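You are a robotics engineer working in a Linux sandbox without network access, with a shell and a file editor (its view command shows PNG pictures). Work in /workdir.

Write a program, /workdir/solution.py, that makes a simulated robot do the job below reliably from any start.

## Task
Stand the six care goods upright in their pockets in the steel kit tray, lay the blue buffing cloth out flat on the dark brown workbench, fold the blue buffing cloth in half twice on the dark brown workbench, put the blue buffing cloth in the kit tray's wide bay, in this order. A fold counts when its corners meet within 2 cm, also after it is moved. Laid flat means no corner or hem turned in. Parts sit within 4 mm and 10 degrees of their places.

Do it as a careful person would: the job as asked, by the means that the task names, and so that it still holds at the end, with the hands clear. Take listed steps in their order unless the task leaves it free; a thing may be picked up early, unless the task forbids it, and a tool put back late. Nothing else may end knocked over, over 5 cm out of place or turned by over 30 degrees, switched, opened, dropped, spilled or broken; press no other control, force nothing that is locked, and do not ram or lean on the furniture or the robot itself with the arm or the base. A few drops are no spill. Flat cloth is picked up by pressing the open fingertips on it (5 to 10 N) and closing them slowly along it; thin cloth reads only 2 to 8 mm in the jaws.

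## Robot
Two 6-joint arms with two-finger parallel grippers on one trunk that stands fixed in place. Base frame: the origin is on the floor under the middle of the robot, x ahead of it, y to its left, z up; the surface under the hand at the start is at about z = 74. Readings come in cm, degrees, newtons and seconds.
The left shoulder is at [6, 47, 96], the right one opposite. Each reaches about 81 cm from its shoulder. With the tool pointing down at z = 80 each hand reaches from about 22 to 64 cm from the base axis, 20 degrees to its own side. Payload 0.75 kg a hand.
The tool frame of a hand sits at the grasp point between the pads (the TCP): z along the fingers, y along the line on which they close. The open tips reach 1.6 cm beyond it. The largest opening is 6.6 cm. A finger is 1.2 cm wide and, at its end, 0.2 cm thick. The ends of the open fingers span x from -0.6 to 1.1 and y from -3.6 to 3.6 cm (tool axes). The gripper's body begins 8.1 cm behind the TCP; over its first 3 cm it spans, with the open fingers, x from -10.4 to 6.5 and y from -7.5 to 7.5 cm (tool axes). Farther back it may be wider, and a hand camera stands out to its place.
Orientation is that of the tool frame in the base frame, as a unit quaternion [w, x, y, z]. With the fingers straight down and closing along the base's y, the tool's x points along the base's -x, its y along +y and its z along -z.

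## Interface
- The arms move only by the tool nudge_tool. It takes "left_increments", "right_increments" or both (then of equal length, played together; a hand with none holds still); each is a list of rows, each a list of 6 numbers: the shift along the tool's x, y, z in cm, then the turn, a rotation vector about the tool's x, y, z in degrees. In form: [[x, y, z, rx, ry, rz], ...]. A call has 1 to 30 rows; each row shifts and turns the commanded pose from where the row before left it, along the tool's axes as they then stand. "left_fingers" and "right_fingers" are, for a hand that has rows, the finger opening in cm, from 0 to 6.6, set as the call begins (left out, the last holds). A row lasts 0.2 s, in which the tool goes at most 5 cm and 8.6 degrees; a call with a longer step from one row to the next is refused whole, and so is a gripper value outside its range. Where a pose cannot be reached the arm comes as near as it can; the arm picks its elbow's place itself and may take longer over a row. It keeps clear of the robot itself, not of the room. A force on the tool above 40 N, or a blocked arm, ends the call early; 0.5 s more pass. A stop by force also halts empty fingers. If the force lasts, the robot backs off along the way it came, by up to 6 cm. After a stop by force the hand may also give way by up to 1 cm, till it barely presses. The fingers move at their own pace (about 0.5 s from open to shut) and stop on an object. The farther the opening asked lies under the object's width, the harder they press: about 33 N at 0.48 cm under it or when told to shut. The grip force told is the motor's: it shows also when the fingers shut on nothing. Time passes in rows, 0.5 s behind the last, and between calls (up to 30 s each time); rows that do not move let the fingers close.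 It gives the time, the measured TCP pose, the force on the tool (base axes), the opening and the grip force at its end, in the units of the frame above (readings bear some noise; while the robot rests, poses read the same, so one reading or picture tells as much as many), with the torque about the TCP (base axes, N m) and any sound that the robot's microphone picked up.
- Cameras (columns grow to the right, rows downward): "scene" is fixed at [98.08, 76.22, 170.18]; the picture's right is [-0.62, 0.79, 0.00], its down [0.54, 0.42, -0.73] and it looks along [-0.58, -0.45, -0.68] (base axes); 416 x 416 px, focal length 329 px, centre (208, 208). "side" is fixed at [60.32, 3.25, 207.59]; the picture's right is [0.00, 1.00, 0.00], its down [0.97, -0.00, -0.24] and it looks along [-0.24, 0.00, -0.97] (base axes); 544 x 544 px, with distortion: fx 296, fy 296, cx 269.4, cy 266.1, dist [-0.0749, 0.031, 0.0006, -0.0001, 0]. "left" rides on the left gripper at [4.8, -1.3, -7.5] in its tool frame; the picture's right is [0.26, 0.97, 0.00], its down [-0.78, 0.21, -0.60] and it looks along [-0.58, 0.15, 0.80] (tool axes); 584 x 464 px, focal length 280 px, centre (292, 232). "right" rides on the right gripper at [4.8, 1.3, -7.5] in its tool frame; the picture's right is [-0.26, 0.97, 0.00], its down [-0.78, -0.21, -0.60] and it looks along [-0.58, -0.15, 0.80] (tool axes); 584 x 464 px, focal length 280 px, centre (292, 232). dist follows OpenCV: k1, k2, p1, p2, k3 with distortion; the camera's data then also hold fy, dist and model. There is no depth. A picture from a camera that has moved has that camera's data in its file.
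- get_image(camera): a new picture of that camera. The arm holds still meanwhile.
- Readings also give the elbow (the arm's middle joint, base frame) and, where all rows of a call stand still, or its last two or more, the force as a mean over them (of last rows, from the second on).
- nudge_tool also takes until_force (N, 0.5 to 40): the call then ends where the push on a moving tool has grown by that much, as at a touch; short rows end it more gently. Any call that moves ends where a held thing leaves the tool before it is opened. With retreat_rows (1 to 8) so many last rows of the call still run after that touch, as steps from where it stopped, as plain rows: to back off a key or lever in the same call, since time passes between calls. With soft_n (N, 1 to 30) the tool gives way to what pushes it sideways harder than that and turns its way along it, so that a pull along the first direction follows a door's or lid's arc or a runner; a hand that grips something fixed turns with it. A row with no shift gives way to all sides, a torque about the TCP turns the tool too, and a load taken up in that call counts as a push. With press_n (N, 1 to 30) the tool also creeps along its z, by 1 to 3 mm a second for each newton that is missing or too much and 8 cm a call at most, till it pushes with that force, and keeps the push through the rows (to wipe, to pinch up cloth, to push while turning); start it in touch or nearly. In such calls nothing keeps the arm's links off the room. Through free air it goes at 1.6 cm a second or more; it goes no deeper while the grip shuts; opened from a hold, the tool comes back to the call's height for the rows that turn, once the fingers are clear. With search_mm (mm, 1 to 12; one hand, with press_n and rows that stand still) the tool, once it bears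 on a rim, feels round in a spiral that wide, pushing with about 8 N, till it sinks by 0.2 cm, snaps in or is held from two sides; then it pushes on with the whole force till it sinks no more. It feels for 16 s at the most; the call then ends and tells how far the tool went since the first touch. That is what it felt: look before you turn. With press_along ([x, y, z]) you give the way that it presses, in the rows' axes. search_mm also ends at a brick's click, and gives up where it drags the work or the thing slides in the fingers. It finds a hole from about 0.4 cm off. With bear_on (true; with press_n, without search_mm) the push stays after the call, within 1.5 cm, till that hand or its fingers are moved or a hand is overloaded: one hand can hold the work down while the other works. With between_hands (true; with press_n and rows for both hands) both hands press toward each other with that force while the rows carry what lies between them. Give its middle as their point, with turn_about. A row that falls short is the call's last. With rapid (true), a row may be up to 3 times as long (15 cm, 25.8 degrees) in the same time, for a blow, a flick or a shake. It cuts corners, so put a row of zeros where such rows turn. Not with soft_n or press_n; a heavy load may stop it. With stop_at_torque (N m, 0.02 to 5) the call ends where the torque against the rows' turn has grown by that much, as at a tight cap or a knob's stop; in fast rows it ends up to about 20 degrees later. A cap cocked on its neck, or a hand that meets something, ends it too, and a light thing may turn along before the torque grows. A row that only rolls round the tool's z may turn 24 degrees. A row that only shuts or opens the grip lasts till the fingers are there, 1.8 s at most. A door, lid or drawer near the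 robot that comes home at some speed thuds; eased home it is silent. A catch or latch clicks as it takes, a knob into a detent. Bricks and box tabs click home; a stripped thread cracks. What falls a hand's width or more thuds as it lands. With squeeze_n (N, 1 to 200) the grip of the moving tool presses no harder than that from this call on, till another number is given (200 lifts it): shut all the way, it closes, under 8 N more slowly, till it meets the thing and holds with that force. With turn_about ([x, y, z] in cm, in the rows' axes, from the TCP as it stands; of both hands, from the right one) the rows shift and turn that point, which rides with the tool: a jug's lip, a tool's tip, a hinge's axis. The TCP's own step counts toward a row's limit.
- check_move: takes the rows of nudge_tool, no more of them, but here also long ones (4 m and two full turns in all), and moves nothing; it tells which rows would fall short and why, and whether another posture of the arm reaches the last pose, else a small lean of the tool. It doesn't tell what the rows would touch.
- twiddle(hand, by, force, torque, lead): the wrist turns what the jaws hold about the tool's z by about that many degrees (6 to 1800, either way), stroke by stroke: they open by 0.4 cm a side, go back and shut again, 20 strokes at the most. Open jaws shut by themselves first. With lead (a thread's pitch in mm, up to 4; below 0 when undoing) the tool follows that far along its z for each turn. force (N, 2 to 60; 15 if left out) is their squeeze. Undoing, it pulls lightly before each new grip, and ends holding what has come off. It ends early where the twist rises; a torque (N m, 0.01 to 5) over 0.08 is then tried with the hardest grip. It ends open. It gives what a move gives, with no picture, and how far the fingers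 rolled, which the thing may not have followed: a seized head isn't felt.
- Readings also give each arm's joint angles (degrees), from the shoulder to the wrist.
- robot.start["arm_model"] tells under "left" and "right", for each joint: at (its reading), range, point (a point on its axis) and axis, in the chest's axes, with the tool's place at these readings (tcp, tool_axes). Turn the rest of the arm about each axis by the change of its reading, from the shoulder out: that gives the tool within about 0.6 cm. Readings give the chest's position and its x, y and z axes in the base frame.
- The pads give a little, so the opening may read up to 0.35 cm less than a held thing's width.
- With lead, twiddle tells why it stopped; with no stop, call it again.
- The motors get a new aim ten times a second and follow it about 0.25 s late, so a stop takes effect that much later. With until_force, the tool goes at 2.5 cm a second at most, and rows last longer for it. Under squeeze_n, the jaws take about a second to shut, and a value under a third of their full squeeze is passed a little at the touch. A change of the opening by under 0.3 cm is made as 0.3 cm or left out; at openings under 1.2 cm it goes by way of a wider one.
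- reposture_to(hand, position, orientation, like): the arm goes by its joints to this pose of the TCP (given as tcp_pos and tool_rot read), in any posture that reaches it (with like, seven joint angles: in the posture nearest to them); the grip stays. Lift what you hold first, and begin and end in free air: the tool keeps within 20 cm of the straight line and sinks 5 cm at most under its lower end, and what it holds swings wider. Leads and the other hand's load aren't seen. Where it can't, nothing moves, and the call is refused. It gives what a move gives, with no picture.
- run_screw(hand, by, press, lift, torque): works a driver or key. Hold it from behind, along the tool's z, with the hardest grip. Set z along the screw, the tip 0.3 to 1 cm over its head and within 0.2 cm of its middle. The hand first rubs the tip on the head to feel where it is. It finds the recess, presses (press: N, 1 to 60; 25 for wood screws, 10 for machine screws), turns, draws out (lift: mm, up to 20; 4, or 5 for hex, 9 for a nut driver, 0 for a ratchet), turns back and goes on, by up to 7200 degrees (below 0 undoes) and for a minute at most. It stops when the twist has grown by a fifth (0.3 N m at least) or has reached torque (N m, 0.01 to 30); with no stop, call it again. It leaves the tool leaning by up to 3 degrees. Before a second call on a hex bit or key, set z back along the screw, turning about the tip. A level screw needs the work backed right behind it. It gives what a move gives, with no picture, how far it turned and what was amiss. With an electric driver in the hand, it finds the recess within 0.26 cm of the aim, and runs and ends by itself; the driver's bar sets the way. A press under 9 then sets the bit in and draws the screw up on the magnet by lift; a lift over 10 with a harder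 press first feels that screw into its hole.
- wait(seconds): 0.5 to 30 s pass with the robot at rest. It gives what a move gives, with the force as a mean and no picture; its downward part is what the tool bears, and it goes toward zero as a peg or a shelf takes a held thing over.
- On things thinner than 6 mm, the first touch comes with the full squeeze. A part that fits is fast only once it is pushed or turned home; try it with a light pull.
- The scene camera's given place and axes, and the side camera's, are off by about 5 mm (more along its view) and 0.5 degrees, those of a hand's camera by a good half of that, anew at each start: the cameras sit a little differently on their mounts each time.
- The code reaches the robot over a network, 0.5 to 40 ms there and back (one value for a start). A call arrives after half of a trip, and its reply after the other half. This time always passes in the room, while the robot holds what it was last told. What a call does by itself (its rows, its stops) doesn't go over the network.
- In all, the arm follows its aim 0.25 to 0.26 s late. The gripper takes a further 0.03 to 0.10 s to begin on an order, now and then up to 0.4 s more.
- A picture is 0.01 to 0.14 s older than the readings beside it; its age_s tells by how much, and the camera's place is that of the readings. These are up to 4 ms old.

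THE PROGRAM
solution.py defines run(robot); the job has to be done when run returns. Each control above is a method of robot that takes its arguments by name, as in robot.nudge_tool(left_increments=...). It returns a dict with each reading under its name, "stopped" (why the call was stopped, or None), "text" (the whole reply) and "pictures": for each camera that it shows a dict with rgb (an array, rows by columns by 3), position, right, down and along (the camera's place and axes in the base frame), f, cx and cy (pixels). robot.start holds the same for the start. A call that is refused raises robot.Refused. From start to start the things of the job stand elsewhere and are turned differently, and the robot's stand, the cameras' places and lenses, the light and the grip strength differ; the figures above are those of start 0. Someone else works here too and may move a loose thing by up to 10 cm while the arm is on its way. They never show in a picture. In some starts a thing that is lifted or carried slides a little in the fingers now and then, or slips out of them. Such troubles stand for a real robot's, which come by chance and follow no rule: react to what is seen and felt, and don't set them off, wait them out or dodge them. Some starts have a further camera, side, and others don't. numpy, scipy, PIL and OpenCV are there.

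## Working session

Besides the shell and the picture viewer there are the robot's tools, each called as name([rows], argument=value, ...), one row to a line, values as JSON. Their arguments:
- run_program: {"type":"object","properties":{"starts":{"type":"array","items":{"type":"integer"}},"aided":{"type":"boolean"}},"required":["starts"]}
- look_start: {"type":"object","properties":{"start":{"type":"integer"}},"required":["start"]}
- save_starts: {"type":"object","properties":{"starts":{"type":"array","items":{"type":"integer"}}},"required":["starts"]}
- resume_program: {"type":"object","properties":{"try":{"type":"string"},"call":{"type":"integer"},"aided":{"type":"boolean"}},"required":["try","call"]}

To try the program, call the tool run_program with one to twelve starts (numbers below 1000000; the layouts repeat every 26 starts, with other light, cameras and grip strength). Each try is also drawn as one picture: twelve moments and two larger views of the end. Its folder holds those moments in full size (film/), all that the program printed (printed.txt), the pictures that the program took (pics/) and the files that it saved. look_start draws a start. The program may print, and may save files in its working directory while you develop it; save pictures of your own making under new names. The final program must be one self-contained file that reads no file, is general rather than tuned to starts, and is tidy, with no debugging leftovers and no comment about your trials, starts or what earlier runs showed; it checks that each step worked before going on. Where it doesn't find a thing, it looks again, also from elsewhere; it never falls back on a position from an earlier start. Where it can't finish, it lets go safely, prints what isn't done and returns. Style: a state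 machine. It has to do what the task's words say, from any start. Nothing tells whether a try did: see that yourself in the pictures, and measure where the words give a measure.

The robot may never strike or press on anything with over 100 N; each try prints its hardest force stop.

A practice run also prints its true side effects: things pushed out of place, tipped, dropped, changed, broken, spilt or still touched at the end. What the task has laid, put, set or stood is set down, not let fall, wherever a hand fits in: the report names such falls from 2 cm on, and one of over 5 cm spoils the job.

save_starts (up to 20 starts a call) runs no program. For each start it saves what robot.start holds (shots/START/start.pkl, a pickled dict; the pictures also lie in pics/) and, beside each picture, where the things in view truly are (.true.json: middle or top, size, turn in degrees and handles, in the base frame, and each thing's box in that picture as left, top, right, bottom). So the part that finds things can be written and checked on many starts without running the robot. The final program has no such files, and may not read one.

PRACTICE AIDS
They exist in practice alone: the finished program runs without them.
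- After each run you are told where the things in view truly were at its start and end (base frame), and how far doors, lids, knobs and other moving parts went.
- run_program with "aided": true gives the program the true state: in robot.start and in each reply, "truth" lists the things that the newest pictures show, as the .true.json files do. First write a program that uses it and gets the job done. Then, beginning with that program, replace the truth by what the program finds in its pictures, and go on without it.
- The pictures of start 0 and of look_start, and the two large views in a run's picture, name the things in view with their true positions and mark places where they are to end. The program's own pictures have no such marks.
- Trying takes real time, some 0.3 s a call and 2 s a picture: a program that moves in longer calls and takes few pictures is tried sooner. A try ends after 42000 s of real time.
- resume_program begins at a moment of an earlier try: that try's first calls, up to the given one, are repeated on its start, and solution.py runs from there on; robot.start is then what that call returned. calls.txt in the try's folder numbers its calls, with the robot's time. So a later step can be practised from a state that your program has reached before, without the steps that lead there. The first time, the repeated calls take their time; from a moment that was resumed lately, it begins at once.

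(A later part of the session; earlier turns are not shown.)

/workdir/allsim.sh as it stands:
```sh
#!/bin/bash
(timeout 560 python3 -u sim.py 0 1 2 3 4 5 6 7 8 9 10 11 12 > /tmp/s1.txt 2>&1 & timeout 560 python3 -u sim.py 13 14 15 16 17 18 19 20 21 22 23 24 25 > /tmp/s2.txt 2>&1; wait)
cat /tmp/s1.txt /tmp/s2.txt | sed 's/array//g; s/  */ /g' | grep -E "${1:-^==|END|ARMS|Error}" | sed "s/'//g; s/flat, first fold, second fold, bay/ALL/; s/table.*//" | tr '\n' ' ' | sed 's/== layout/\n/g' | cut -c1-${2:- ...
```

```bash
cd /workdir && (./allsim.sh > /tmp/allsim.txt 2>&1 &) ; sed -n '/^\[322 /,/^\[343 /p' runs/121_start15/out.txt | cut -c1-170; sed -n '/^\[146 /,/^\[186 /p' runs/121_start15/out.txt | grep -v "tray share" | cut -c1-170; sed -n '/^\[245 /p' runs/121_start15/out.txt | cut -c1-170
```

```text
[322 435s]   tray share 0.98 1 121 [0. 0. 0.] [-0.06  0.02 -0.04 -0.06 -0.11  0.05]
[322 435s]   TRUE [([48.5, 53.6, 76.9], 80.0, 0)] [36.59 45.82  0.  ]
[322 435s]   seated 0 0.87 0.93 [-0.07  0.06 -0.4   1.58 -0.29  0.1 ]
[322 435s] PLAN bar left lean 40 askew 0 width 2.2 pocket None [35.05 33.93 75.51] -> [32. 23. 74.] cost 6.3
[324 437s]   close look 0.88 [ 0.34  0.79  0.01 -0.    0.01  2.67] [0.88]
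[327 441s]   standoff 1.00 0.70
[329 443s]   at grasp 0.76 0.72 [-0.44 -0.07  0.48 -0.03 -0.05 -3.74] tool miss [-0.19 -0.23  0.68  0.02 -0.09 -4.02]
[332 446s]   gripped 2.11 32.9 [ 0.01 -0.08  0.12 -0.15 -0.06  0.26]
[334 447s]   held 0.97 1.00 [ -1.18  -0.05  -2.49   0.59 -29.46   0.82] 2.11
[337 457s]   held 0.99 1.00 [ 0.04  0.01 -0.01  0.11  0.86 -0.18] 2.11
[338 459s] EXTRA nudge_tool {'stops so far': '1, the hardest at 57 N', 'stopped in row 6 (left hand)': 'the force on the tool passed its limit at 57 N (the readings are f
[338 459s] STOPPED nudge_tool stopped in row 6 (left hand): the force on the tool passed its limit at 57 N (the readings are from after the stop); the commanded pose is n
[339 460s] EXTRA reposture_to {'stops so far': '1, the hardest at 57 N'}
[339 460s] TROUBLE set_down stopped in row 6 (left hand): the force on the tool passed its limit at 57 N (the readings are from after the stop); the commanded pose is now
[340 461s] EXTRA nudge_tool {'stops so far': '1, the hardest at 57 N'}
[341 461s]   held 0.99 1.00 [-0.01 -0.01  0.01  0.2  -0.15  0.04] 2.11
[341 461s] TROUBLE put_aside there is no place to stand the bar
[342 465s] EXTRA nudge_tool {'stops so far': '1, the hardest at 57 N'}
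[343 465s]   held 0.99 1.00 [-0.    0.    0.    0.14 -0.01 -0.06] 2.11
[146 216s]   TRUE [([40.8, 57.1, 77.5], 80.0, 0), ([70.7, 49.6, 77.1], -101.0, 0)] [36.96 45.97  0.  ]
[146 216s]   seated 3 0.95 1.00 [-0.21 -0.01  0.19 -1.29  1.12  0.68]
[146 216s] PLAN bar left lean 20 askew 0 width 2.2 pocket 4 [69.79 50.13 77.1 ] -> [39.4 53.4 74.4] cost 3.4
[148 219s]   close look 0.97 [ 0.18 -0.09  0.01 -0.01  0.03 -2.82] [0.97]
[151 221s]   standoff 1.00 0.98
[153 223s]   at grasp 0.98 1.00 [-0.07 -0.02  0.14 -0.03  0.01  1.08] tool miss [ 0.17 -0.04  0.24  0.04 -0.13  1.08]
[159 228s]   gripped 2.09 33.2 [ 0.13  0.13  0.03  0.   -0.36  0.12]
[161 229s]   held 0.99 1.00 [-0.03  0.01 -0.05 -0.18 -0.6   0.04] 2.09
[163 234s]   held 0.98 1.00 [ 0.01 -0.01 -0.03  0.   -0.38  0.32] 2.09
[166 236s]   held 0.98 0.97 [0.   0.   0.03 0.31 0.67 0.18] 2.09
[166 236s]   ABOVE 12 [-14.78 -14.78   0.  ] [-0.02 -0.3   0.27 -0.49 -0.44  0.35] doubt 0.01
[167 238s]   DIP [-0.01  0.06 -0.14 -0.19 -0.02  0.45] [-6.1 -0.9 10.9]
[169 243s]   held 0.92 0.94 [-0.38 -0.01 -1.03  0.06 -0.04  0.03] 2.09
[169 243s]   UPRIGHT [ 0.03  0.05 -0.91  0.04 -0.04  0.08] [-1.9  0.8 -0.7]
[171 244s]   held 0.98 0.93 [ 0.37 -0.    1.   -0.09 -0.54 -0.11] 2.09
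[174 247s]   held 0.98 0.98 [ 0.    0.02  0.03 -0.14  0.57  0.23] 2.09
[174 247s]   ABOVE 12 [-14.78 -14.78   0.  ] [ 0.06 -0.29  0.23 -0.89 -0.59  0.25] doubt 0.01
[175 249s]   DIP [ 0.18 -0.13  0.13 -0.29 -0.33  0.23] [1.3 0.6 1.1]
[177 253s]   held 0.94 0.98 [-0.29 -0.   -0.99  0.36  2.88 -0.16] 2.09
[177 253s]   UPRIGHT [ 0.15  0.04 -0.82  0.43 -2.98  0.06] [-1.7 -0.1 -0.6]
[179 255s]   held 0.98 0.97 [ 0.28 -0.02  0.98 -0.13 -3.1  -0.13] 2.09
[182 257s]   held 0.95 1.00 [-0.02  0.02  0.05 -0.15  0.42 -0.21] 2.09
[182 257s]   ABOVE 12 [ 14.78 -14.78   0.  ] [-0.07  0.16  0.04  0.3  -0.27 -0.39] doubt 0.01
[183 259s]   DIP [-0.11 -0.07 -0.15 -0.37  0.2   0.22] [-1.6 -0.7  8.2]
[185 264s]   held 0.93 0.96 [-0.32 -0.02 -0.95  0.36  0.57  0.01] 2.09
[185 264s]   UPRIGHT [ 0.01 -0.2  -0.95  0.06 -0.6  -0.07] [ 2.7  1.3 -1.6]
[187 265s]   held 0.98 1.00 [ 0.32  0.03  0.94 -0.37 -0.65  0.22] 2.09
[190 268s]   held 0.96 0.98 [-0.01 -0.    0.02 -0.05  0.07 -0.31] 2.09
[190 268s]   ABOVE 12 [ 14.78 -14.78   0.  ] [-0.02  0.16  0.11  0.2  -0.15 -0.4 ] doubt 0.01
[191 270s]   DIP [-0.07 -0.04 -0.12 -0.02  0.3   0.42] [ 0.2 -0.3  6.2]
[193 274s]   held 0.94 0.98 [-0.38 -0.01 -1.02  0.48  0.03 -0.04] 2.09
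[193 274s]   UPRIGHT [-0.02 -0.05 -0.88  0.22  0.06 -0.05] [ 1.8 -0.5 -0.7]
[195 276s]   held 0.98 1.00 [ 0.39  0.02  1.   -0.47 -0.15  0.21] 2.09
[198 278s]   held 0.98 0.97 [-0.   -0.02 -0.02  0.1  -0.19 -0.19] 2.09
[198 278s]   ABOVE 12 [-14.78  14.78   0.  ] [ 0.1  -0.33  0.17 -0.35 -0.08 -0.16] doubt 0.01
[199 280s]   DIP [-0.19 -0.14 -0.02  0.26  0.08 -0.36] [-0.3  1.5 11.3]
[201 285s]   held 0.94 0.96 [-0.18 -0.01 -1.05  0.52  3.86 -0.1 ] 2.09
[201 285s]   UPRIGHT [ 0.24  0.07 -0.84  0.41 -3.83  0.36] [-1.3  0.8 -0.2]
[202 286s] TROUBLE seat the bar does not go into its pocket
[204 287s]   held 0.98 1.00 [ 0.38  0.03  0.97 -0.62 -0.59  0.17] 2.09
[205 291s] EXTRA nudge_tool {'stopped in row 16 (left hand)': 'the held thing left the tool; the commanded pose is now the measured one'}
[205 291s] STOPPED nudge_tool stopped in row 16 (left hand): the held thing left the tool; the commanded pose is now the measured one
[206 292s] TROUBLE carry stopped in row 16 (left hand): the held thing left the tool; the commanded pose is now the measured one
[219 309s]   seated 0 0.00 0.00 [0. 0. 0. 0. 0. 0.]
[219 309s]   seated 0 0.00 0.00 [0. 0. 0. 0. 0. 0.]
[219 309s]   seated 1 0.93 1.00 [-0.36 -0.08  0.3  -0.61  0.79 -1.09]
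[219 309s]   seated 2 0.76 0.89 [ 0.1   0.07 -0.72 -1.53  0.18  0.07]
[219 309s]   seated 3 0.93 1.00 [-0.27 -0.16  0.05 -2.44  1.6  -0.22]
[219 309s]   seated 4 0.00 0.00 [0. 0. 0. 0. 0. 0.]
[219 309s]   seated 5 0.20 1.00 [-0.14 -0.17 -0.14 -0.51  0.41 -0.07]
[219 309s] block 1 0.0 [43.6  54.45 76.7 ] -99 True
[219 309s] jar 2 0.0 [34.08 55.99 76.4 ] -99 True
[219 309s] bar 3 0.0 [39.64 57.03 77.5 ] -99 True
[219 309s] brush None 0.89 [69.23 19.92 76.5 ] 135 True
[219 309s] bar None 0.87 [34.96 33.87 75.51] -170 False
[219 309s] bottle None 0.85 [55.53 37.39 78.41] -4 True
[219 309s] PLAN bottle left lean 0 askew 0 width 3.2 pocket 5 [55.53 37.39 78.41] -> [28.72 56.86 74.4 ] cost 0.2
[221 316s]   close look 0.87 [ -0.02  -0.08   0.06  -0.05   0.12 -18.15] [0.87]
[224 318s]   standoff 1.00 0.88
[226 320s]   at grasp 0.93 1.00 [-0.01  0.02  0.05 -0.03 -0.16  0.  ] tool miss [-0.01 -0.04  0.27  0.12 -0.34  0.38]
[228 323s]   gripped 3.0 18.2 [ 0.09 -0.13  0.34 -0.14 -0.38  0.24]
[230 325s]   held 0.89 0.96 [-0.13  0.18  1.97 -1.64 -0.08  0.02] 2.98
[231 329s] EXTRA nudge_tool {'stopped in row 18 (left hand)': 'the held thing left the tool; the commanded pose is now the measured one'}
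[231 329s] STOPPED nudge_tool stopped in row 18 (left hand): the held thing left the tool; the commanded pose is now the measured one
[232 330s] TROUBLE carry stopped in row 18 (left hand): the held thing left the tool; the commanded pose is now the measured one
[245 345s]   seated 0 0.00 0.00 [0. 0. 0. 0. 0. 0.]
[245 345s]   seated 0 0.00 0.00 [0. 0. 0. 0. 0. 0.]
[245 345s]   seated 1 0.94 1.00 [-0.36 -0.04  0.32 -0.61  0.71 -0.88]
[245 345s]   seated 2 0.74 0.90 [ 0.07  0.05 -0.6  -1.74  0.05  0.03]
[245 345s]   seated 3 0.93 1.00 [-0.28 -0.11  0.1  -2.23  1.57 -0.14]
[245 345s]   seated 4 0.00 0.00 [0. 0. 0. 0. 0. 0.]
[245 345s]   seated 5 0.15 1.00 [-0.13 -0.14 -0.1  -0.46  0.38  0.02]
[245 345s] block 1 0.0 [43.58 54.48 76.7 ] -99 True
[245 345s] jar 2 0.0 [34.05 55.99 76.4 ] -99 True
[245 345s] bar 3 0.0 [39.61 57.04 77.5 ] -99 True
[245 345s] brush None 0.88 [69.15 19.85 76.5 ] 135 True
[245 345s] bar None 0.87 [35.05 33.93 75.51] -164 False
[245 345s] bottle None 0.82 [40.59 48.11 78.8 ] -8 True
[245 345s] PLAN bottle left lean 0 askew 0 width 3.2 pocket 5 [40.59 48.11 78.8 ] -> [28.69 56.83 74.4 ] cost 0.3
[247 353s]   close look 0.86 [-0.03 -0.03  0.06 -0.06  0.07  1.28] [0.86]
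[250 355s]   standoff 1.00 0.86
[252 357s]   at grasp 0.91 0.99 [ 0.03 -0.03  0.05  0.01 -0.17 -0.  ] tool miss [ 0.2   0.01 -0.03  0.17 -0.49 -0.35]
[254 359s]   gripped 3.0 19.2 [ 0.05 -0.02 -0.04  0.   -0.05 -0.12]
[256 360s]   held 0.90 0.98 [-0.09 -0.01  0.06  0.24  0.08  0.05] 3.0
[258 364s]   held 0.90 0.98 [-0.    0.    0.02 -0.04  0.08  0.05] 3.0
[261 366s]   held 0.90 0.98 [ 0.01 -0.   -0.02  0.04 -0.05  0.13] 3.0
[261 366s]   ABOVE 24 [-9.93  9.93  0.  ] [ 0.14  0.08  0.11  0.2  -0.12  0.2 ] doubt 0.02
[262 368s]   DIP [0.11 0.1  0.13 0.2  0.01 0.11] [1.3 0.2 1.5]
[264 371s]   held 0.84 0.97 [ 0.02  0.   -0.   -0.02  0.35  0.05] 3.0
[264 371s]   UPRIGHT [ 0.04  0.08 -0.06  0.01 -0.45 -0.15] [ 0.8  1.4 -2.2]
[265 372s]   HOME 0.05 [-0.02 -0.02  0.01] [-2.3  1.8 11.5]
[273 379s]   TRUE [([29.6, 56.7, 78.8], -88.0, 0)] [36.64 45.85  0.  ]
[273 379s]   seated 5 0.85 0.99 [-0.04 -0.03  0.25  0.17  0.12  0.49]
[273 379s] PLAN brush left lean 35 askew 0 width 1.6 pocket None [69.15 19.85 76.5 ] -> [58. 37. 74.] cost 3.1
[275 383s]   close look 0.90 [ 0.15 -0.08  0.    0.01  0.01 -0.71] [0.9]
[278 386s]   standoff 0.88 0.84
[280 388s]   at grasp 0.66 0.95 [-0.17  0.04  0.11  0.3  -0.3   0.35] tool miss [-0.19  0.06  0.19  0.28 -0.84  0.42]
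[282 390s]   gripped 1.49 33.3 [-0.27  0.03  0.44  0.34 -0.33  0.28]
[284 391s]   held 0.79 1.00 [-0.13  0.03 -0.46 -0.35 -0.43 -0.05] 1.49
[286 395s]   held 0.78 0.90 [ 0.06  0.03  0.1   0.19  2.04 -0.94] 1.49
[289 398s]   set down [58.35 36.95 73.98] [-3.8  0.7  6.5]
[293 402s] PLAN brush left lean 0 askew 0 width 1.6 pocket 0 [58.32 36.97 76.5 ] -> [47.81 53.8  74.4 ] cost 7.2
[295 404s]   close look 0.84 [-0.15  0.17 -0.02  0.04 -0.05 -0.22] [0.84]
[298 406s]   standoff 1.00 0.83
[300 408s]   at grasp 0.85 0.95 [ 0.05 -0.04 -0.04  0.69  0.36 -0.09] tool miss [ 0.19 -0.03 -0.13  0.54  0.45  0.34]
[302 410s]   gripped 1.49 33.0 [ 0.18  0.02 -0.13  0.7   0.51  0.14]
[304 411s]   held 0.73 1.00 [-0.02  0.04  0.07 -0.21  1.46 -0.33] 1.49
[306 415s]   held 0.79 0.90 [-0.01  0.09  0.02 -0.96  0.15 -0.21] 1.49
[309 418s]   held 0.74 0.96 [ 0.01 -0.04  0.01  0.26  0.13 -0.13] 1.49
[309 418s]   ABOVE 12 [15.06 -5.97  0.  ] [ 0.14  0.    0.17  0.08 -0.17  0.24] doubt 0.01
[310 420s]   DIP [ 0.14 -0.03  0.06  0.16 -0.1   0.28] [1.2 0.2 4. ]
[312 423s]   held 0.80 0.93 [-0.2   0.2   0.11 -1.83 -2.25  0.61] 1.49
[312 423s]   UPRIGHT [ 0.18  0.15  0.34  1.84 -2.28  0.62] [ 2.5  1.7 -0.6]
[313 425s]   HOME 0.05 [-0.11 -0.28 -0.08] [-1.7 -1.1  0.7]
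[322 435s]   TRUE [([48.5, 53.6, 76.9], 80.0, 0)] [36.59 45.82  0.  ]
[322 435s]   seated 0 0.87 0.93 [-0.07  0.06 -0.4   1.58 -0.29  0.1 ]
[322 435s] PLAN bar left lean 40 askew 0 width 2.2 pocket None [35.05 33.93 75.51] -> [32. 23. 74.] cost 6.3
[324 437s]   close look 0.88 [ 0.34  0.79  0.01 -0.    0.01  2.67] [0.88]
[327 441s]   standoff 1.00 0.70
[329 443s]   at grasp 0.76 0.72 [-0.44 -0.07  0.48 -0.03 -0.05 -3.74] tool miss [-0.19 -0.23  0.68  0.02 -0.09 -4.02]
[332 446s]   gripped 2.11 32.9 [ 0.01 -0.08  0.12 -0.15 -0.06  0.26]
[334 447s]   held 0.97 1.00 [ -1.18  -0.05  -2.49   0.59 -29.46   0.82] 2.11
[337 457s]   held 0.99 1.00 [ 0.04  0.01 -0.01  0.11  0.86 -0.18] 2.11
[338 459s] EXTRA nudge_tool {'stops so far': '1, the hardest at 57 N', 'stopped in row 6 (left hand)': 'the force on the tool passed its limit at 57 N (the readings are f
[338 459s] STOPPED nudge_tool stopped in row 6 (left hand): the force on the tool passed its limit at 57 N (the readings are from after the stop); the commanded pose is n
[339 460s] EXTRA reposture_to {'stops so far': '1, the hardest at 57 N'}
[339 460s] TROUBLE set_down stopped in row 6 (left hand): the force on the tool passed its limit at 57 N (the readings are from after the stop); the commanded pose is now
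[340 461s] EXTRA nudge_tool {'stops so far': '1, the hardest at 57 N'}
[341 461s]   held 0.99 1.00 [-0.01 -0.01  0.01  0.2  -0.15  0.04] 2.11
[341 461s] TROUBLE put_aside there is no place to stand the bar
[342 465s] EXTRA nudge_tool {'stops so far': '1, the hardest at 57 N'}
[343 465s]   held 0.99 1.00 [-0.    0.    0.    0.14 -0.01 -0.06] 2.11
[343 465s] TROUBLE put_aside there is no place to stand the bar
[344 469s] EXTRA nudge_tool {'stops so far': '1, the hardest at 57 N'}
[345 469s]   held 0.99 1.00 [-0.    0.01  0.    0.02 -0.14 -0.05] 2.11
[345 469s] TROUBLE put_aside there is no place to stand the bar
[346 473s] EXTRA nudge_tool {'stops so far': '1, the hardest at 57 N'}
[347 473s]   held 0.99 1.00 [-0.    0.    0.   -0.01 -0.05 -0.03] 2.11
[347 473s] TROUBLE put_aside there is no place to stand the bar
[348 477s] EXTRA nudge_tool {'stops so far': '1, the hardest at 57 N'}
[349 477s]   held 0.99 1.00 [ 0.    0.    0.    0.04  0.01 -0.05] 2.11
[349 477s] TROUBLE put_aside there is no place to stand the bar
[350 481s] EXTRA nudge_tool {'stops so far': '1, the hardest at 57 N'}
[351 481s]   held 0.99 1.00 [ 0.    0.   -0.   -0.06  0.07 -0.03] 2.11
[351 481s] TROUBLE put_aside there is no place to stand the bar
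[352 485s] EXTRA nudge_tool {'stops so far': '1, the hardest at 57 N'}
[353 485s]   held 0.99 1.00 [-0.    0.    0.    0.01 -0.13 -0.02] 2.11
[353 485s] TROUBLE put_aside there is no place to stand the bar
[354 489s] EXTRA nudge_tool {'stops so far': '1, the hardest at 57 N'}
[355 489s]   held 0.99 1.00 [-0.    0.   -0.    0.03 -0.01 -0.02] 2.11
[355 489s] TROUBLE put_aside there is no place to stand the bar
[356 493s] EXTRA nudge_tool {'stops so far': '1, the hardest at 57 N'}
[357 493s]   held 0.99 1.00 [ 0.    0.   -0.   -0.04 -0.01 -0.05] 2.11
[357 493s] TROUBLE put_aside there is no place to stand the bar
[358 497s] EXTRA nudge_tool {'stops so far': '1, the hardest at 57 N'}
[359 497s]   held 0.99 1.00 [ 0.01 -0.   -0.   -0.    0.14 -0.02] 2.09
[359 497s] TROUBLE put_aside there is no place to stand the bar
[360 501s] EXTRA nudge_tool {'stops so far': '1, the hardest at 57 N'}
[361 501s]   held 0.99 1.00 [-0.01  0.    0.   -0.12 -0.13  0.02] 2.09
[361 501s] TROUBLE put_aside there is no place to stand the bar
[361 501s] KEPT chart_bench
[362 506s] EXTRA nudge_tool {'stops so far': '1, the hardest at 57 N'}
[365 510s] EXTRA nudge_tool {'stops so far': '1, the hardest at 57 N'}
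[367 512s] EXTRA nudge_tool {'stops so far': '1, the hardest at 57 N'}
[368 517s] EXTRA nudge_tool {'stops so far': '1, the hardest at 57 N'}
[370 522s] EXTRA nudge_tool {'stops so far': '1, the hardest at 57 N'}
[371 526s] EXTRA nudge_tool {'stops so far': '1, the hardest at 57 N'}
[373 529s] EXTRA nudge_tool {'stops so far': '1, the hardest at 57 N'}
[375 535s] EXTRA nudge_tool {'stops so far': '1, the hardest at 57 N'}
[376 539s] EXTRA nudge_tool {'stops so far': '1, the hardest at 57 N'}
[378 543s] EXTRA nudge_tool {'stops so far': '1, the hardest at 57 N'}
[380 545s] EXTRA nudge_tool {'stops so far': '1, the hardest at 57 N'}
[381 549s] EXTRA nudge_tool {'stops so far': '1, the hardest at 57 N'}
[383 552s] EXTRA nudge_tool {'stops so far': '1, the hardest at 57 N'}
[386 552s] TRUE decide not seen
[386 552s]   views 7
[386 552s]   shape [14.81 26.13] [11.86  4.09]
[386 552s] KEPT spread
[386 552s] SPREAD area 264 []
[386 552s]  plan [55.  10.8] [28.   5.6] [(array([52.25, 10.8 ]), -102, 9.0), (array([30.75,  6.1 ]), 101, 8.0)] lay [44.5  0.5] 0 1 hang 22.0 cost 0.0
< truncated lines 200-1108 >
...ar': '1, the hardest at 57 N'}
[1154 1903s] EXTRA wait {'stops so far': '1, the hardest at 57 N'}
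[1156 1903s] TRUE hang not seen
[1157 1909s] EXTRA nudge_tool {'stops so far': '1, the hardest at 57 N'}
[1158 1910s] EXTRA nudge_tool {'stops so far': '1, the hardest at 57 N'}
[1159 1913s] EXTRA nudge_tool {'stops so far': '1, the hardest at 57 N'}
[1160 1914s] EXTRA nudge_tool {'stops so far': '1, the hardest at 57 N'}
[1161 1919s] EXTRA nudge_tool {'stops so far': '1, the hardest at 57 N'}
[1162 1922s] EXTRA nudge_tool {'stops so far': '1, the hardest at 57 N'}
[1164 1924s] EXTRA nudge_tool {'stops so far': '1, the hardest at 57 N'}
[1166 1926s] EXTRA nudge_tool {'stops so far': '1, the hardest at 57 N'}
[1169 1926s] TRUE decide not seen
[1169 1926s]   views 3
[1169 1926s]   shape [30.12 39.4 ] [0.64 3.47]
[1169 1926s] KEPT spread
[1169 1926s] SPREAD area 1104 [(2.8, array([ 35., -23.]), array([34., 12.])), (3.7, array([58., 12.]), array([ 64., -26.])), (4.0, array([62.,  8.]), array([ 64., -26.]))
[1169 1926s]  plan [34.07 11.8 ] [ 34.61 -23.41] [(array([34.82,  9.3 ]), 1, 0.0), (array([ 35.36, -20.91]), 1, 0.0)] lay [ 41.5 -11.5] 6 -1 hang 28.0 cost 0.6
[1170 1930s] EXTRA nudge_tool {'stops so far': '1, the hardest at 57 N'}
[1171 1930s]   offset [ 0.44 -0.62] misfit 1.0 cloth 39
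[1172 1932s] EXTRA nudge_tool {'stops so far': '1, the hardest at 57 N'}
[1173 1933s] EXTRA nudge_tool {'stops so far': '1, the hardest at 57 N'}
[1173 1933s]   pressed right lean 0.0 [-0.   0.   0.2] F 16.8
[1174 1935s] EXTRA nudge_tool {'stops so far': '1, the hardest at 57 N'}
[1175 1936s] EXTRA nudge_tool {'stops so far': '1, the hardest at 57 N'}
[1176 1942s] EXTRA nudge_tool {'stops so far': '1, the hardest at 57 N'}
[1177 1943s] EXTRA nudge_tool {'stops so far': '1, the hardest at 57 N'}
[1177 1943s]   pinched right 0.26
[1178 1948s] EXTRA nudge_tool {'stops so far': '1, the hardest at 57 N'}
[1179 1948s]   offset [-0.79 -1.6 ] misfit 1.2 cloth 26
[1180 1949s] EXTRA nudge_tool {'stops so far': '1, the hardest at 57 N'}
[1181 1950s] EXTRA nudge_tool {'stops so far': '1, the hardest at 57 N'}
[1182 1951s] EXTRA nudge_tool {'stops so far': '1, the hardest at 57 N'}
[1183 1952s] EXTRA nudge_tool {'stops so far': '1, the hardest at 57 N'}
[1184 1953s] EXTRA nudge_tool {'stops so far': '1, the hardest at 57 N'}
[1184 1953s]   pressed left lean 0.0 [-0.2  0.2  0.1] F 16.6
[1185 1954s] EXTRA nudge_tool {'stops so far': '1, the hardest at 57 N'}
[1186 1955s] EXTRA nudge_tool {'stops so far': '1, the hardest at 57 N', 'stopped in row 1 (left hand)': 'the held thing left the tool; the commanded pose is now the meas
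[1186 1955s] STOPPED nudge_tool stopped in row 1 (left hand): the held thing left the tool; the commanded pose is now the measured one
[1187 1956s] EXTRA reposture_to {'stops so far': '1, the hardest at 57 N'}
[1187 1956s] TROUBLE spread stopped in row 1 (left hand): the held thing left the tool; the commanded pose is now the measured one
[1187 1956s]   why {'room left 9': 3}
[1188 1957s] EXTRA nudge_tool {'stops so far': '1, the hardest at 57 N'}
[1189 1958s] EXTRA nudge_tool {'stops so far': '1, the hardest at 57 N'}
[1190 1959s] EXTRA nudge_tool {'stops so far': '1, the hardest at 57 N'}
[1191 1960s] EXTRA nudge_tool {'stops so far': '1, the hardest at 57 N'}
[1192 1962s] EXTRA nudge_tool {'stops so far': '1, the hardest at 57 N'}
[1193 1967s] EXTRA nudge_tool {'stops so far': '1, the hardest at 57 N'}
[1194 1970s] EXTRA nudge_tool {'stops so far': '1, the hardest at 57 N'}
[1196 1971s] EXTRA nudge_tool {'stops so far': '1, the hardest at 57 N'}
[1198 1973s] EXTRA nudge_tool {'stops so far': '1, the hardest at 57 N'}
[1200 1979s] EXTRA nudge_tool {'stops so far': '1, the hardest at 57 N'}
[1201 1983s] EXTRA nudge_tool {'stops so far': '1, the hardest at 57 N'}
[1204 1983s] TRUE decide not seen
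[1204 1983s]   views 4
[1204 1983s]   shape [29.88 39.01] [0.97 2.52]
[1204 1983s] KEPT spread
[1204 1983s] SPREAD area 1103 [(2.5, array([61.,  8.]), array([ 64., -27.])), (2.5, array([ 36., -27.]), array([33., 10.])), (3.5, array([57., 10.]), array([ 64., -27.]))
[1204 1983s]  plan [60.77  8.43] [ 63.8  -26.58] [(array([59.27,  6.18]), -18, 30.0), (array([ 62.05, -24.08]), -18, 15.0)] lay [47.5 -8.5] 0 1 hang 28.0 cost 1.2
[1205 1988s] EXTRA nudge_tool {'stops so far': '1, the hardest at 57 N'}
[1206 1988s]   offset [0.29 0.24] misfit 2.3 cloth 44
[1207 1989s] EXTRA nudge_tool {'stops so far': '1, the hardest at 57 N'}
[1208 1990s] EXTRA nudge_tool {'stops so far': '1, the hardest at 57 N'}
[1209 1991s] EXTRA nudge_tool {'stops so far': '1, the hardest at 57 N'}
[1209 1991s]   pressed left lean 31.0 [-0.1  0.2  0.2] F 8.4
[1210 1997s] EXTRA nudge_tool {'stops so far': '1, the hardest at 57 N'}
[1211 1998s] EXTRA nudge_tool {'stops so far': '1, the hardest at 57 N'}
[1212 2004s] EXTRA nudge_tool {'stops so far': '1, the hardest at 57 N'}
[1213 2005s] EXTRA nudge_tool {'stops so far': '1, the hardest at 57 N'}
[1213 2005s]   pinched left 0.31
[1214 2010s] EXTRA nudge_tool {'stops so far': '1, the hardest at 57 N'}
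[1215 2010s]   offset [1.15 0.82] misfit 1.3 cloth 33
[1216 2012s] EXTRA nudge_tool {'stops so far': '1, the hardest at 57 N'}
[1217 2012s] EXTRA nudge_tool {'stops so far': '1, the hardest at 57 N'}
[1218 2013s] EXTRA nudge_tool {'stops so far': '1, the hardest at 57 N'}
[1219 2014s] EXTRA nudge_tool {'stops so far': '1, the hardest at 57 N'}
[1220 2014s] EXTRA nudge_tool {'stops so far': '1, the hardest at 57 N'}
[1221 2016s] EXTRA nudge_tool {'stops so far': '1, the hardest at 57 N'}
[1221 2016s]   pressed right lean 20.0 [ 0.2 -0.   0.4] F 13.7
[1222 2017s] EXTRA nudge_tool {'stops so far': '1, the hardest at 57 N'}
[1223 2019s] EXTRA nudge_tool {'stops so far': '1, the hardest at 57 N'}
[1224 2024s] EXTRA nudge_tool {'stops so far': '1, the hardest at 57 N'}
[1225 2025s] EXTRA nudge_tool {'stops so far': '1, the hardest at 57 N'}
[1225 2025s]   pinched right 0.26
[1226 2032s] EXTRA nudge_tool {'stops so far': '1, the hardest at 57 N'}
[1226 2032s]   span 27.1 lag 0.28
[1227 2032s] EXTRA nudge_tool {'stops so far': '1, the hardest at 57 N'}
[1227 2032s]   span 28.2 lag 0.37
[1228 2033s] EXTRA nudge_tool {'stops so far': '1, the hardest at 57 N'}
[1228 2033s]   span 29.4 lag 0.43
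[1229 2034s] EXTRA nudge_tool {'stops so far': '1, the hardest at 57 N'}
[1229 2034s]   span 29.9 lag 1.07
[1230 2035s] EXTRA nudge_tool {'stops so far': '1, the hardest at 57 N'}
[1231 2036s] EXTRA wait {'stops so far': '1, the hardest at 57 N'}
[1233 2036s] TRUE hang not seen
[1234 2042s] EXTRA nudge_tool {'stops so far': '1, the hardest at 57 N'}
[1235 2043s] EXTRA nudge_tool {'stops so far': '1, the hardest at 57 N'}
[1236 2046s] EXTRA nudge_tool {'stops so far': '1, the hardest at 57 N'}
[1237 2046s] EXTRA nudge_tool {'stops so far': '1, the hardest at 57 N'}
[1238 2052s] EXTRA nudge_tool {'stops so far': '1, the hardest at 57 N'}
[1239 2056s] EXTRA nudge_tool {'stops so far': '1, the hardest at 57 N'}
[1241 2058s] EXTRA nudge_tool {'stops so far': '1, the hardest at 57 N'}
[1243 2059s] EXTRA nudge_tool {'stops so far': '1, the hardest at 57 N'}
[1246 2059s] TRUE decide not seen
[1246 2059s]   views 3
[1246 2059s]   shape [30.   39.24] [1.01 2.74]
[1246 2059s] KEPT spread
[1246 2059s] SPREAD area 1103 [(2.0, array([ 34., -24.]), array([35., 14.])), (4.0, array([63.,  9.]), array([ 62., -25.])), (4.1, array([59., 12.]), array([ 62., -25.]))
[1246 2059s]  plan [35.06 14.  ] [ 34.35 -23.75] [(array([35.56, 11.5 ]), -1, 0.0), (array([ 35.35, -21.5 ]), -1, 0.0)] lay [ 41.5 -11.5] 6 -1 hang 28.0 cost 0.6
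[1247 2063s] EXTRA nudge_tool {'stops so far': '1, the hardest at 57 N'}
[1248 2063s]   offset [ 0.41 -0.5 ] misfit 1.1 cloth 40
[1249 2065s] EXTRA nudge_tool {'stops so far': '1, the hardest at 57 N'}
[1250 2065s] EXTRA nudge_tool {'stops so far': '1, the hardest at 57 N'}
[1251 2066s] EXTRA nudge_tool {'stops so far': '1, the hardest at 57 N'}
[1252 2067s] EXTRA nudge_tool {'stops so far': '1, the hardest at 57 N'}
[1252 2067s]   pressed right lean 0.0 [ 0.  -0.2  0.2] F 24.5
[1253 2068s] EXTRA nudge_tool {'stops so far': '1, the hardest at 57 N'}
[1254 2069s] EXTRA nudge_tool {'stops so far': '1, the hardest at 57 N'}
[1255 2075s] EXTRA nudge_tool {'stops so far': '1, the hardest at 57 N'}
[1256 2076s] EXTRA nudge_tool {'stops so far': '1, the hardest at 57 N'}
[1256 2076s]   pinched right 0.26
[1257 2081s] EXTRA nudge_tool {'stops so far': '1, the hardest at 57 N'}
[1258 2081s]   offset [-0.79 -1.51] misfit 1.3 cloth 26
[1259 2082s] EXTRA nudge_tool {'stops so far': '1, the hardest at 57 N'}
[1260 2083s] EXTRA nudge_tool {'stops so far': '1, the hardest at 57 N'}
[1260 2083s]   pressed left lean 0.0 [-0.2  0.   0.1] F 10.3
[1261 2084s] EXTRA nudge_tool {'stops so far': '1, the hardest at 57 N'}
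[1262 2085s] EXTRA nudge_tool {'stops so far': '1, the hardest at 57 N'}
[1263 2091s] EXTRA nudge_tool {'stops so far': '1, the hardest at 57 N'}
[1264 2092s] EXTRA nudge_tool {'stops so far': '1, the hardest at 57 N'}
[1264 2092s]   pinched left 0.24
[1265 2097s] EXTRA nudge_tool {'stops so far': '1, the hardest at 57 N'}
[1265 2097s]   span 29.9 lag 0.12
[1266 2098s] EXTRA nudge_tool {'stops so far': '1, the hardest at 57 N'}
[1266 2098s]   span 30.6 lag 0.64
[1267 2099s] EXTRA nudge_tool {'stops so far': '1, the hardest at 57 N'}
[1267 2099s]   span 31.9 lag 0.47
[1268 2100s] EXTRA nudge_tool {'stops so far': '1, the hardest at 57 N'}
[1268 2100s]   span 32.4 lag 1.19
[1269 2100s] EXTRA nudge_tool {'stops so far': '1, the hardest at 57 N'}
[1270 2102s] EXTRA wait {'stops so far': '1, the hardest at 57 N'}
[1272 2102s] TRUE hang not seen
[1273 2108s] EXTRA nudge_tool {'stops so far': '1, the hardest at 57 N'}
[1274 2109s] EXTRA nudge_tool {'stops so far': '1, the hardest at 57 N'}
[1275 2111s] EXTRA nudge_tool {'stops so far': '1, the hardest at 57 N'}
[1275 2111s]   why {'room left 9': 3}
[1276 2117s] EXTRA nudge_tool {'stops so far': '1, the hardest at 57 N'}
[1277 2120s] EXTRA nudge_tool {'stops so far': '1, the hardest at 57 N'}
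[1279 2122s] EXTRA nudge_tool {'stops so far': '1, the hardest at 57 N'}
[1281 2125s] EXTRA nudge_tool {'stops so far': '1, the hardest at 57 N'}
[1283 2126s] EXTRA nudge_tool {'stops so far': '1, the hardest at 57 N'}
[1286 2126s] TRUE decide not seen
[1286 2126s]   views 4
[1286 2126s]   shape [29.92 39.38] [0.52 1.93]
[1286 2126s] KEPT spread
[1286 2126s] SPREAD area 1132 [(0.8, array([54.,  6.]), array([ 56., -31.])), (4.4, array([ 28., -32.]), array([25.,  4.])), (6.1, array([ 32., -33.]), array([25.,  4.]))
[1286 2126s]  plan [53.72  6.28] [ 55.97 -31.43] [(array([52.22,  3.78]), -19, 19.0), (array([ 54.97, -28.93]), 3, 0.0)] lay [47.5 -8.5] 0 1 hang 28.0 cost 1.2
[1287 2130s] EXTRA nudge_tool {'stops so far': '1, the hardest at 57 N'}
[1288 2130s]   offset [ 0.2  -0.08] misfit 0.5 cloth 33
[1289 2131s] EXTRA nudge_tool {'stops so far': '1, the hardest at 57 N'}
[1290 2132s] EXTRA nudge_tool {'stops so far': '1, the hardest at 57 N'}
[1291 2132s] EXTRA nudge_tool {'stops so far': '1, the hardest at 57 N'}
[1292 2133s] EXTRA nudge_tool {'stops so far': '1, the hardest at 57 N'}
[1293 2134s] EXTRA nudge_tool {'stops so far': '1, the hardest at 57 N'}
[1294 2135s] EXTRA nudge_tool {'stops so far': '1, the hardest at 57 N'}
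[1294 2135s]   pressed right lean 0.0 [ 0.1 -0.1  0.4] F 19.7
[1295 2136s] EXTRA nudge_tool {'stops so far': '1, the hardest at 57 N'}
[1296 2137s] EXTRA nudge_tool {'stops so far': '1, the hardest at 57 N'}
[1297 2143s] EXTRA nudge_tool {'stops so far': '1, the hardest at 57 N'}
[1298 2144s] EXTRA nudge_tool {'stops so far': '1, the hardest at 57 N'}
[1298 2144s]   pinched right 0.24
[1299 2150s] EXTRA nudge_tool {'stops so far': '1, the hardest at 57 N'}
[1300 2150s]   offset [ 0.8 -1.2] misfit 1.1 cloth 31
[1301 2151s] EXTRA nudge_tool {'stops so far': '1, the hardest at 57 N'}
[1302 2152s] EXTRA nudge_tool {'stops so far': '1, the hardest at 57 N'}
[1303 2153s] EXTRA nudge_tool {'stops so far': '1, the hardest at 57 N'}
[1304 2154s] EXTRA nudge_tool {'stops so far': '1, the hardest at 57 N'}
[1304 2154s]   pressed left lean 23.0 [-0.2  0.1  0.2] F 7.4
[1305 2156s] EXTRA nudge_tool {'stops so far': '1, the hardest at 57 N'}
[1306 2157s] EXTRA nudge_tool {'stops so far': '1, the hardest at 57 N'}
[1307 2162s] EXTRA nudge_tool {'stops so far': '1, the hardest at 57 N'}
[1308 2163s] EXTRA nudge_tool {'stops so far': '1, the hardest at 57 N'}
[1308 2163s]   pinched left 0.26
[1309 2169s] EXTRA nudge_tool {'stops so far': '1, the hardest at 57 N'}
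[1309 2169s]   span 29.9 lag -0.10
[1310 2170s] EXTRA nudge_tool {'stops so far': '1, the hardest at 57 N'}
[1310 2170s]   span 30.5 lag 0.48
[1311 2170s] EXTRA nudge_tool {'stops so far': '1, the hardest at 57 N'}
[1311 2170s]   span 31.0 lag 1.18
[1312 2171s] EXTRA nudge_tool {'stops so far': '1, the hardest at 57 N'}
[1313 2173s] EXTRA wait {'stops so far': '1, the hardest at 57 N'}
[1315 2173s] TRUE hang not seen
[1316 2179s] EXTRA nudge_tool {'stops so far': '1, the hardest at 57 N'}
[1317 2181s] EXTRA nudge_tool {'stops so far': '1, the hardest at 57 N'}
[1318 2183s] EXTRA nudge_tool {'stops so far': '1, the hardest at 57 N'}
[1319 2184s] EXTRA nudge_tool {'stops so far': '1, the hardest at 57 N'}
[1320 2190s] EXTRA nudge_tool {'stops so far': '1, the hardest at 57 N'}
[1321 2193s] EXTRA nudge_tool {'stops so far': '1, the hardest at 57 N'}
[1323 2194s] EXTRA nudge_tool {'stops so far': '1, the hardest at 57 N'}
[1325 2195s] EXTRA nudge_tool {'stops so far': '1, the hardest at 57 N'}
[1327 2201s] EXTRA nudge_tool {'stops so far': '1, the hardest at 57 N'}
[1328 2205s] EXTRA nudge_tool {'stops so far': '1, the hardest at 57 N'}
[1331 2205s] TRUE decide not seen
[1331 2205s]   views 4
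[1331 2205s]   shape [30.15 39.3 ] [0.91 4.22]
[1331 2205s] KEPT spread
[1331 2205s] DONE [1, 2, 3, 0, None, 5]
[1332 2211s] EXTRA nudge_tool {'stops so far': '1, the hardest at 57 N'}
[1332 2211s] END [] {'spread': 25, 'trouble': 6}
[1332 2211s] real 4302.7366988658905
[245 345s]   seated 0 0.00 0.00 [0. 0. 0. 0. 0. 0.]
[245 345s]   seated 0 0.00 0.00 [0. 0. 0. 0. 0. 0.]
[245 345s]   seated 1 0.94 1.00 [-0.36 -0.04  0.32 -0.61  0.71 -0.88]
[245 345s]   seated 2 0.74 0.90 [ 0.07  0.05 -0.6  -1.74  0.05  0.03]
[245 345s]   seated 3 0.93 1.00 [-0.28 -0.11  0.1  -2.23  1.57 -0.14]
[245 345s]   seated 4 0.00 0.00 [0. 0. 0. 0. 0. 0.]
[245 345s]   seated 5 0.15 1.00 [-0.13 -0.14 -0.1  -0.46  0.38  0.02]
[245 345s] block 1 0.0 [43.58 54.48 76.7 ] -99 True
[245 345s] jar 2 0.0 [34.05 55.99 76.4 ] -99 True
[245 345s] bar 3 0.0 [39.61 57.04 77.5 ] -99 True
[245 345s] brush None 0.88 [69.15 19.85 76.5 ] 135 True
[245 345s] bar None 0.87 [35.05 33.93 75.51] -164 False
[245 345s] bottle None 0.82 [40.59 48.11 78.8 ] -8 True
[245 345s] PLAN bottle left lean 0 askew 0 width 3.2 pocket 5 [40.59 48.11 78.8 ] -> [28.69 56.83 74.4 ] cost 0.3
```

```bash
cd /workdir && cat src/e_goods.py; grep -n "POCKETS" -A4 src/d_tray.py | head -30
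```

```text
# ---------------------------------------------------------------- the goods

PAD = vec(0.35, 0.0, 0.6)


def block_points(half_x, half_y, low, high, radius):
    """A box with rounded edges."""
    bulges = [unit(v) for v in box_points((0, 1), (0, 1), (0, 1))[1:]]
    core = vec(half_x, half_y, (high - low) / 2) - radius
    return np.array([signs * (core + radius * bulge) + (low + high) / 2 * UP
                     for signs in box_points((-1, 1), (-1, 1), (-1, 1)) for bulge in bulges])


def round_points(*rings):
    """A turned shape from (radius, height) rings."""
    return np.array([radius * direction(angle) + z * UP for radius, z in rings for angle in range(0, 360, 10)])


def solid_distances(points, half, round_about_z=False):
    """Signed distances from a box or cylinder about the origin."""
    beyond = np.abs(points) - half
    if round_about_z:
        beyond = np.column_stack([np.hypot(points[:, 0], points[:, 1]) - half[0], beyond[:, 2]])
    return np.linalg.norm(np.maximum(beyond, 0), axis=1) + np.minimum(beyond.max(1), 0)


class Kind:
    """A sort of good: convex coloured parts stacked along z from its foot."""

    def __init__(self, name, size, grips, symmetry, key, parts, squeeze=32):
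        self.name, self.size, self.symmetry, self.key, self.parts = name, vec(*size), symmetry, key, parts
        self.squeeze = squeeze
        self.grip, self.high_grip = grips
        self.points = np.vstack([points for _, points in parts])
        self.middle = size[2] / 2 * UP

    def postures(self, upright):
        """The ways it can rest on the bench."""
        if upright:
            return [about_z(yaw) for yaw in range(0, self.symmetry or 1, 15)]
        tips = [(0, 90, 0)] + [(90, 0, 0)] * (self.symmetry == 180) + [(180, 0, 0)] * (self.name in ("jar", "brush"))
        return [about_z(yaw) @ turn(tip) for tip in tips for yaw in range(0, 360, 20)]


KINDS = {kind.name: kind for kind in (
    Kind("brush", (5.6, 1.6, 5.0), (3.3, 3.4), 180, "cream",
         [("wood", block_points(2.8, 0.8, 0, 3.5, 0.25)), ("cream", block_points(2.55, 0.62, 3.5, 5.0, 0.02))]),
    Kind("block", (5.0, 2.8, 4.6), (3.4, 3.8), 180, "pink", [("pink", block_points(2.5, 1.4, 0, 4.6, 0.35))]),
    Kind("jar", (4.9, 4.9, 4.0), (3.35, 3.45), 0, "yellow",
         [("yellow", round_points((2.31, 0), (2.41, 0.1), (2.41, 2.9))), (None, round_points((2.45, 2.9), (2.45, 3.98))),
          ("yellow", round_points((2.0, 4.0)))]),
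    Kind("bar", (2.2, 2.2, 6.2), (4.7, 5.3), 90, "green", [("green", block_points(1.1, 1.1, 0, 6.2, 0.2))]),
    Kind("bottle", (3.2, 3.2, 8.8), (4.4, 5.6), 0, "red",
         [("white", round_points((1.3, 0), (1.51, 0.09), (1.6, 0.3), (1.6, 2.6))),
          ("red", round_points((1.6, 2.6), (1.6, 5.6))), ("white", round_points((1.6, 5.6), (1.6, 6.15), (0.8, 7.1))),
          ("red", round_points((1.07, 7.3), (1.07, 8.7), (0.97, 8.8)))], squeeze=22))}


class Thing:
    """One good at a pose; `pocket` is the number of the pocket that it stands in, `checked` once it was seen there."""

    def __init__(self, kind, pose, pocket=None, checked=False):
        self.kind, self.pose, self.pocket, self.checked = kind, pose, pocket, checked
        self.score = self.sharpness = 0.0

    @property
    def middle(self):
        return self.pose.apply(self.kind.middle)

    @property
    def points(self):
        return self.pose.apply(self.kind.points)

    @property
    def upright(self):
        return self.pose.R[2, 2] > 0.9

    def distances(self, points):
        """How far each point is from its body."""
        return solid_distances(self.pose.local(points) - self.kind.middle, self.kind.size / 2, not self.kind.symmetry)

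    def drawn(self, view):
        """Its parts as the camera sees them, the farthest first: colour, outline corners (own frame) and their pixels."""
        eye = self.pose.local(view.pose.p)[2]
        drawn = []
        for colour, points in sorted(self.kind.parts, key=lambda part: -abs(part[1][:, 2].mean() - eye)
                                     + np.ptp(part[1][:, 2]) / 2):
            if self.pocket is not None:
                points = np.maximum(points, (-9, -9, FOAM - FLOOR))
            pixels = view.project(self.pose.apply(points))
            hull = cv2.convexHull(pixels.astype(np.float32), returnPoints=False)[:, 0]
            drawn.append((colour, points[hull], pixels[hull]))
        return drawn

    def agreement(self, view):
        """How well its colours fill its outline and end there, from 0 to 1."""
        drawn = self.drawn(view)
        corners = np.vstack([pixels for _, _, pixels in drawn])
        margin = int(3 + 0.08 * np.ptp(corners, axis=0).max())
        low, high = (np.clip(edge, 0, view.size).astype(int) for edge in (corners.min(0) - margin, corners.max(0) + margin))
        if (high - low < 3).any():
            return 0.0
        window = np.s_[low[1]:high[1], low[0]:high[0]]
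        labels = np.zeros((high - low)[::-1], np.uint8)
        for number, (_, _, pixels) in enumerate(drawn, 1):
            cv2.fillConvexPoly(labels, np.round((pixels - low) * 16).astype(np.int32), number, shift=4)
        shown = view.hidden[window] == 0
        ring = (cv2.dilate(labels, np.ones((2 * margin + 1,) * 2, np.uint8)) > 0) & (labels == 0) & shown
        area = matched = 0.0
        for number, (colour, _, _) in enumerate(drawn, 1):
            if colour:
                inside = (labels == number) & shown
                area += inside.sum()
                matched += view.likeness(colour)[window][inside].sum()
        spilled = sum(view.likeness(colour)[window][ring].sum() for colour in {part[0] for part in drawn} - {None, "white"})
        return float(matched / max(area + spilled, 0.25 * cv2.contourArea(cv2.convexHull(corners.astype(np.float32))), 1))

    def edges(self, view, reach):
        """Points of its outline (own frame), and where and across which normal the picture shows each."""
        drawn, found = self.drawn(view), []
        for number, (colour, corners, pixels) in enumerate(drawn):
            if colour is None or len(corners) < 3:
                continue
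            sides = np.roll(pixels, -1, 0) - pixels
            lengths = np.linalg.norm(sides, axis=1) + 1e-9
            places = np.interp(np.linspace(0, lengths.sum(), int(np.clip(lengths.sum() / 3, 24, 90)), endpoint=False),
                               np.append(0, np.cumsum(lengths)), np.arange(len(lengths) + 1))
            index, share = places.astype(int), places[:, None] % 1
            points = corners[index] * (1 - share) + np.roll(corners, -1, 0)[index] * share
            world, normals = self.pose.apply(points), (sides / lengths[:, None])[index, ::-1] * vec(1, -1)
            at = view.project(world)
            aside = normals @ view.pose.R[:, :2].T * (4 * view.pose.local(world)[:, 2:] / view.focal[0])
            free = view.frames(at, reach + 2) & ~view.covered(world + aside) & ~view.covered(world - aside)
            for _, _, nearer in drawn[number + 1:]:
                outline = nearer.astype(np.float32)
                free &= np.array([cv2.pointPolygonTest(outline, tuple(p), True) < -1.5 for p in at])
            steps, likeness = profiles(view.likeness(colour), at, normals, reach + 1)
            colours = profiles(view.smooth, at, normals, reach + 1)[1]
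            offsets, seen = peaks(steps[1:-1], likeness[:, :-2] - likeness[:, 2:], 0.15, 0.3,
                                  np.linalg.norm(colours[:, 2:] - colours[:, :-2], axis=2))
            found.append([values[free & seen] for values in (points, at + offsets[:, None] * normals, normals)])
        return [np.vstack(values) for values in zip(*found)]

    def fit(self, view, axes, deviations, slack=1.0):
        """Refit its pose to the picture, given how far it may be off along and about `axes`; `slack` is in cm."""
        start, middle = self.pose, self.middle
        centred = Pose(middle, axes).inverse() @ start
        posed = lambda x: Pose(middle, axes) @ Pose(x[:3], turn(x[3:])) @ centred
        scale = view.focal[0] / max(view.pose.local(middle)[2], 5.0)
        fault = np.zeros(6)
        for share in (1.0, 0.6, 0.35, 0.2, 0.0):
            reach = int(np.clip(slack * share * scale, 3, 30))
            points, edges, normals = self.edges(view, reach)
            self.sharpness = 0.0
            if len(points) < 12:
                break
            misses = lambda x: ((view.project(posed(x).apply(points)) - edges) * normals).sum(1) / (reach / 3)
            fault, miss, _ = robust_fit(misses, fault, spread(*deviations), 3)
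            self.sharpness = float((np.abs(miss) < 1.5).mean())
            self.pose = posed(fault)
        self.score = self.agreement(view)
        return self

    def refit(self, view, slack=1.0):
        """Refit it as standing or lying on a level surface."""
        return self.fit(view, np.eye(3), (1.5, 1.5, 0.03, 0.1, 0.1, 20), slack)

    def refit_held(self, view, tool):
        """Refit it between the fingers, where it may have slid along them or swung round."""
        fitted = lambda thing: thing.fit(view, tool.R, (0.4, 0.1, 0.4, 0.7, 5, 0.7), 0.7)
        start, pad = self.pose, Pose(tool.apply(PAD), tool.R)
        if fitted(self).score > 0.8 and self.sharpness > 0.9:
            return self
        guesses = [Thing(self.kind, pad @ Pose(slide, turn((0, swing, 0))) @ pad.inverse() @ start)
                   for swing in range(-45, 46, 15) for slide in box_points((-0.8, 0, 0.8), (0,), (-0.8, 0, 0.8))]
        guesses = sorted(guesses, key=lambda guess: -guess.agreement(view))[:4]
        return max([self] + [fitted(guess) for guess in guesses],
                   key=lambda thing: thing.score + 0.4 * thing.sharpness + 0.02 * (thing is self))


def resting(kind, R, xy, level=BENCH):
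    """A thing that rests with the axes R, its middle above xy."""
    return Thing(kind, Pose(np.append(xy - (R @ kind.middle)[:2], level - (kind.points @ R[2]).min()), R))


def spot(view, kind, within, level=BENCH, upright=True):
    """Things of a kind that a view shows resting on a level where `within(point)` holds, the clearest first."""
    mask = cv2.morphologyEx((view.likeness(kind.key) > 0.5).astype(np.uint8) * (1 - view.hidden), cv2.MORPH_OPEN,
                            np.ones((2, 2), np.uint8))
    _, _, stats, centres = cv2.connectedComponentsWithStats(mask)
    things = []
    for area, centre in zip(stats[1:, 4], centres[1:]):
        place = view.on_level(centre, level + 2.5)[0]
        size = area * (view.pose.local(place)[2] / view.focal[0]) ** 2
        if area < 6 or not 1.0 < size < 70 or not within(place):
            continue
        guesses = []
        for R in kind.postures(upright):
            rested = resting(kind, R, np.zeros(2), level)
            for colour, points in kind.parts:
                if colour == kind.key:
                    anchor = rested.pose.apply(points.mean(0))
                    guesses.append(Thing(kind, rested.pose.shifted(view.on_level(centre, anchor[2])[0] - anchor)))
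        for guess in guesses:
            guess.score = guess.agreement(view)
        guesses = sorted((guess for guess in guesses if guess.score > 0.25), key=lambda guess: -guess.score)
        things += [guess.refit(view) for guess in guesses[:2 if upright else 5]]
    return distinct(things)


def distinct(things, views=()):
    """Of the things that claim the same place, the one that fits best, also in the other views that show it."""

    def merit(thing):
        scores = [thing.agreement(view) for view in views if view.shows(view.project(thing.points)).mean() > 0.8]
        return thing.score + (0.7 * np.mean(scores) if scores else 0.5)

    kept = []
    for thing in sorted(things, key=merit, reverse=True):
        if all(norm(thing.middle - other.middle) > 3.0 for other in kept):
            kept.append(thing)
    return kept
9:POCKETS = (("brush", vec(STRIP, 9.755), (2.92, 0.92)), ("block", vec(STRIP, 5.53), (2.62, 1.52)),
10-           ("jar", vec(STRIP, -4.117), (2.52,)), ("bar", vec(STRIP - 1.91, 1.21), (1.22, 1.22)),
11-           ("bar", vec(STRIP + 1.91, 1.21), (1.22, 1.22)), ("bottle", vec(STRIP, -9.545), (1.72,)))
12-
13-
--
26:    for _, middle, half in POCKETS:
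27-        if len(half) == 1:
28-            for angle in np.linspace(0, 360, int(18 * half[0]), endpoint=False):
29-                rows.append((np.append(middle, FOAM) + half[0] * direction(angle), -direction(angle), False))
30-        else:
```

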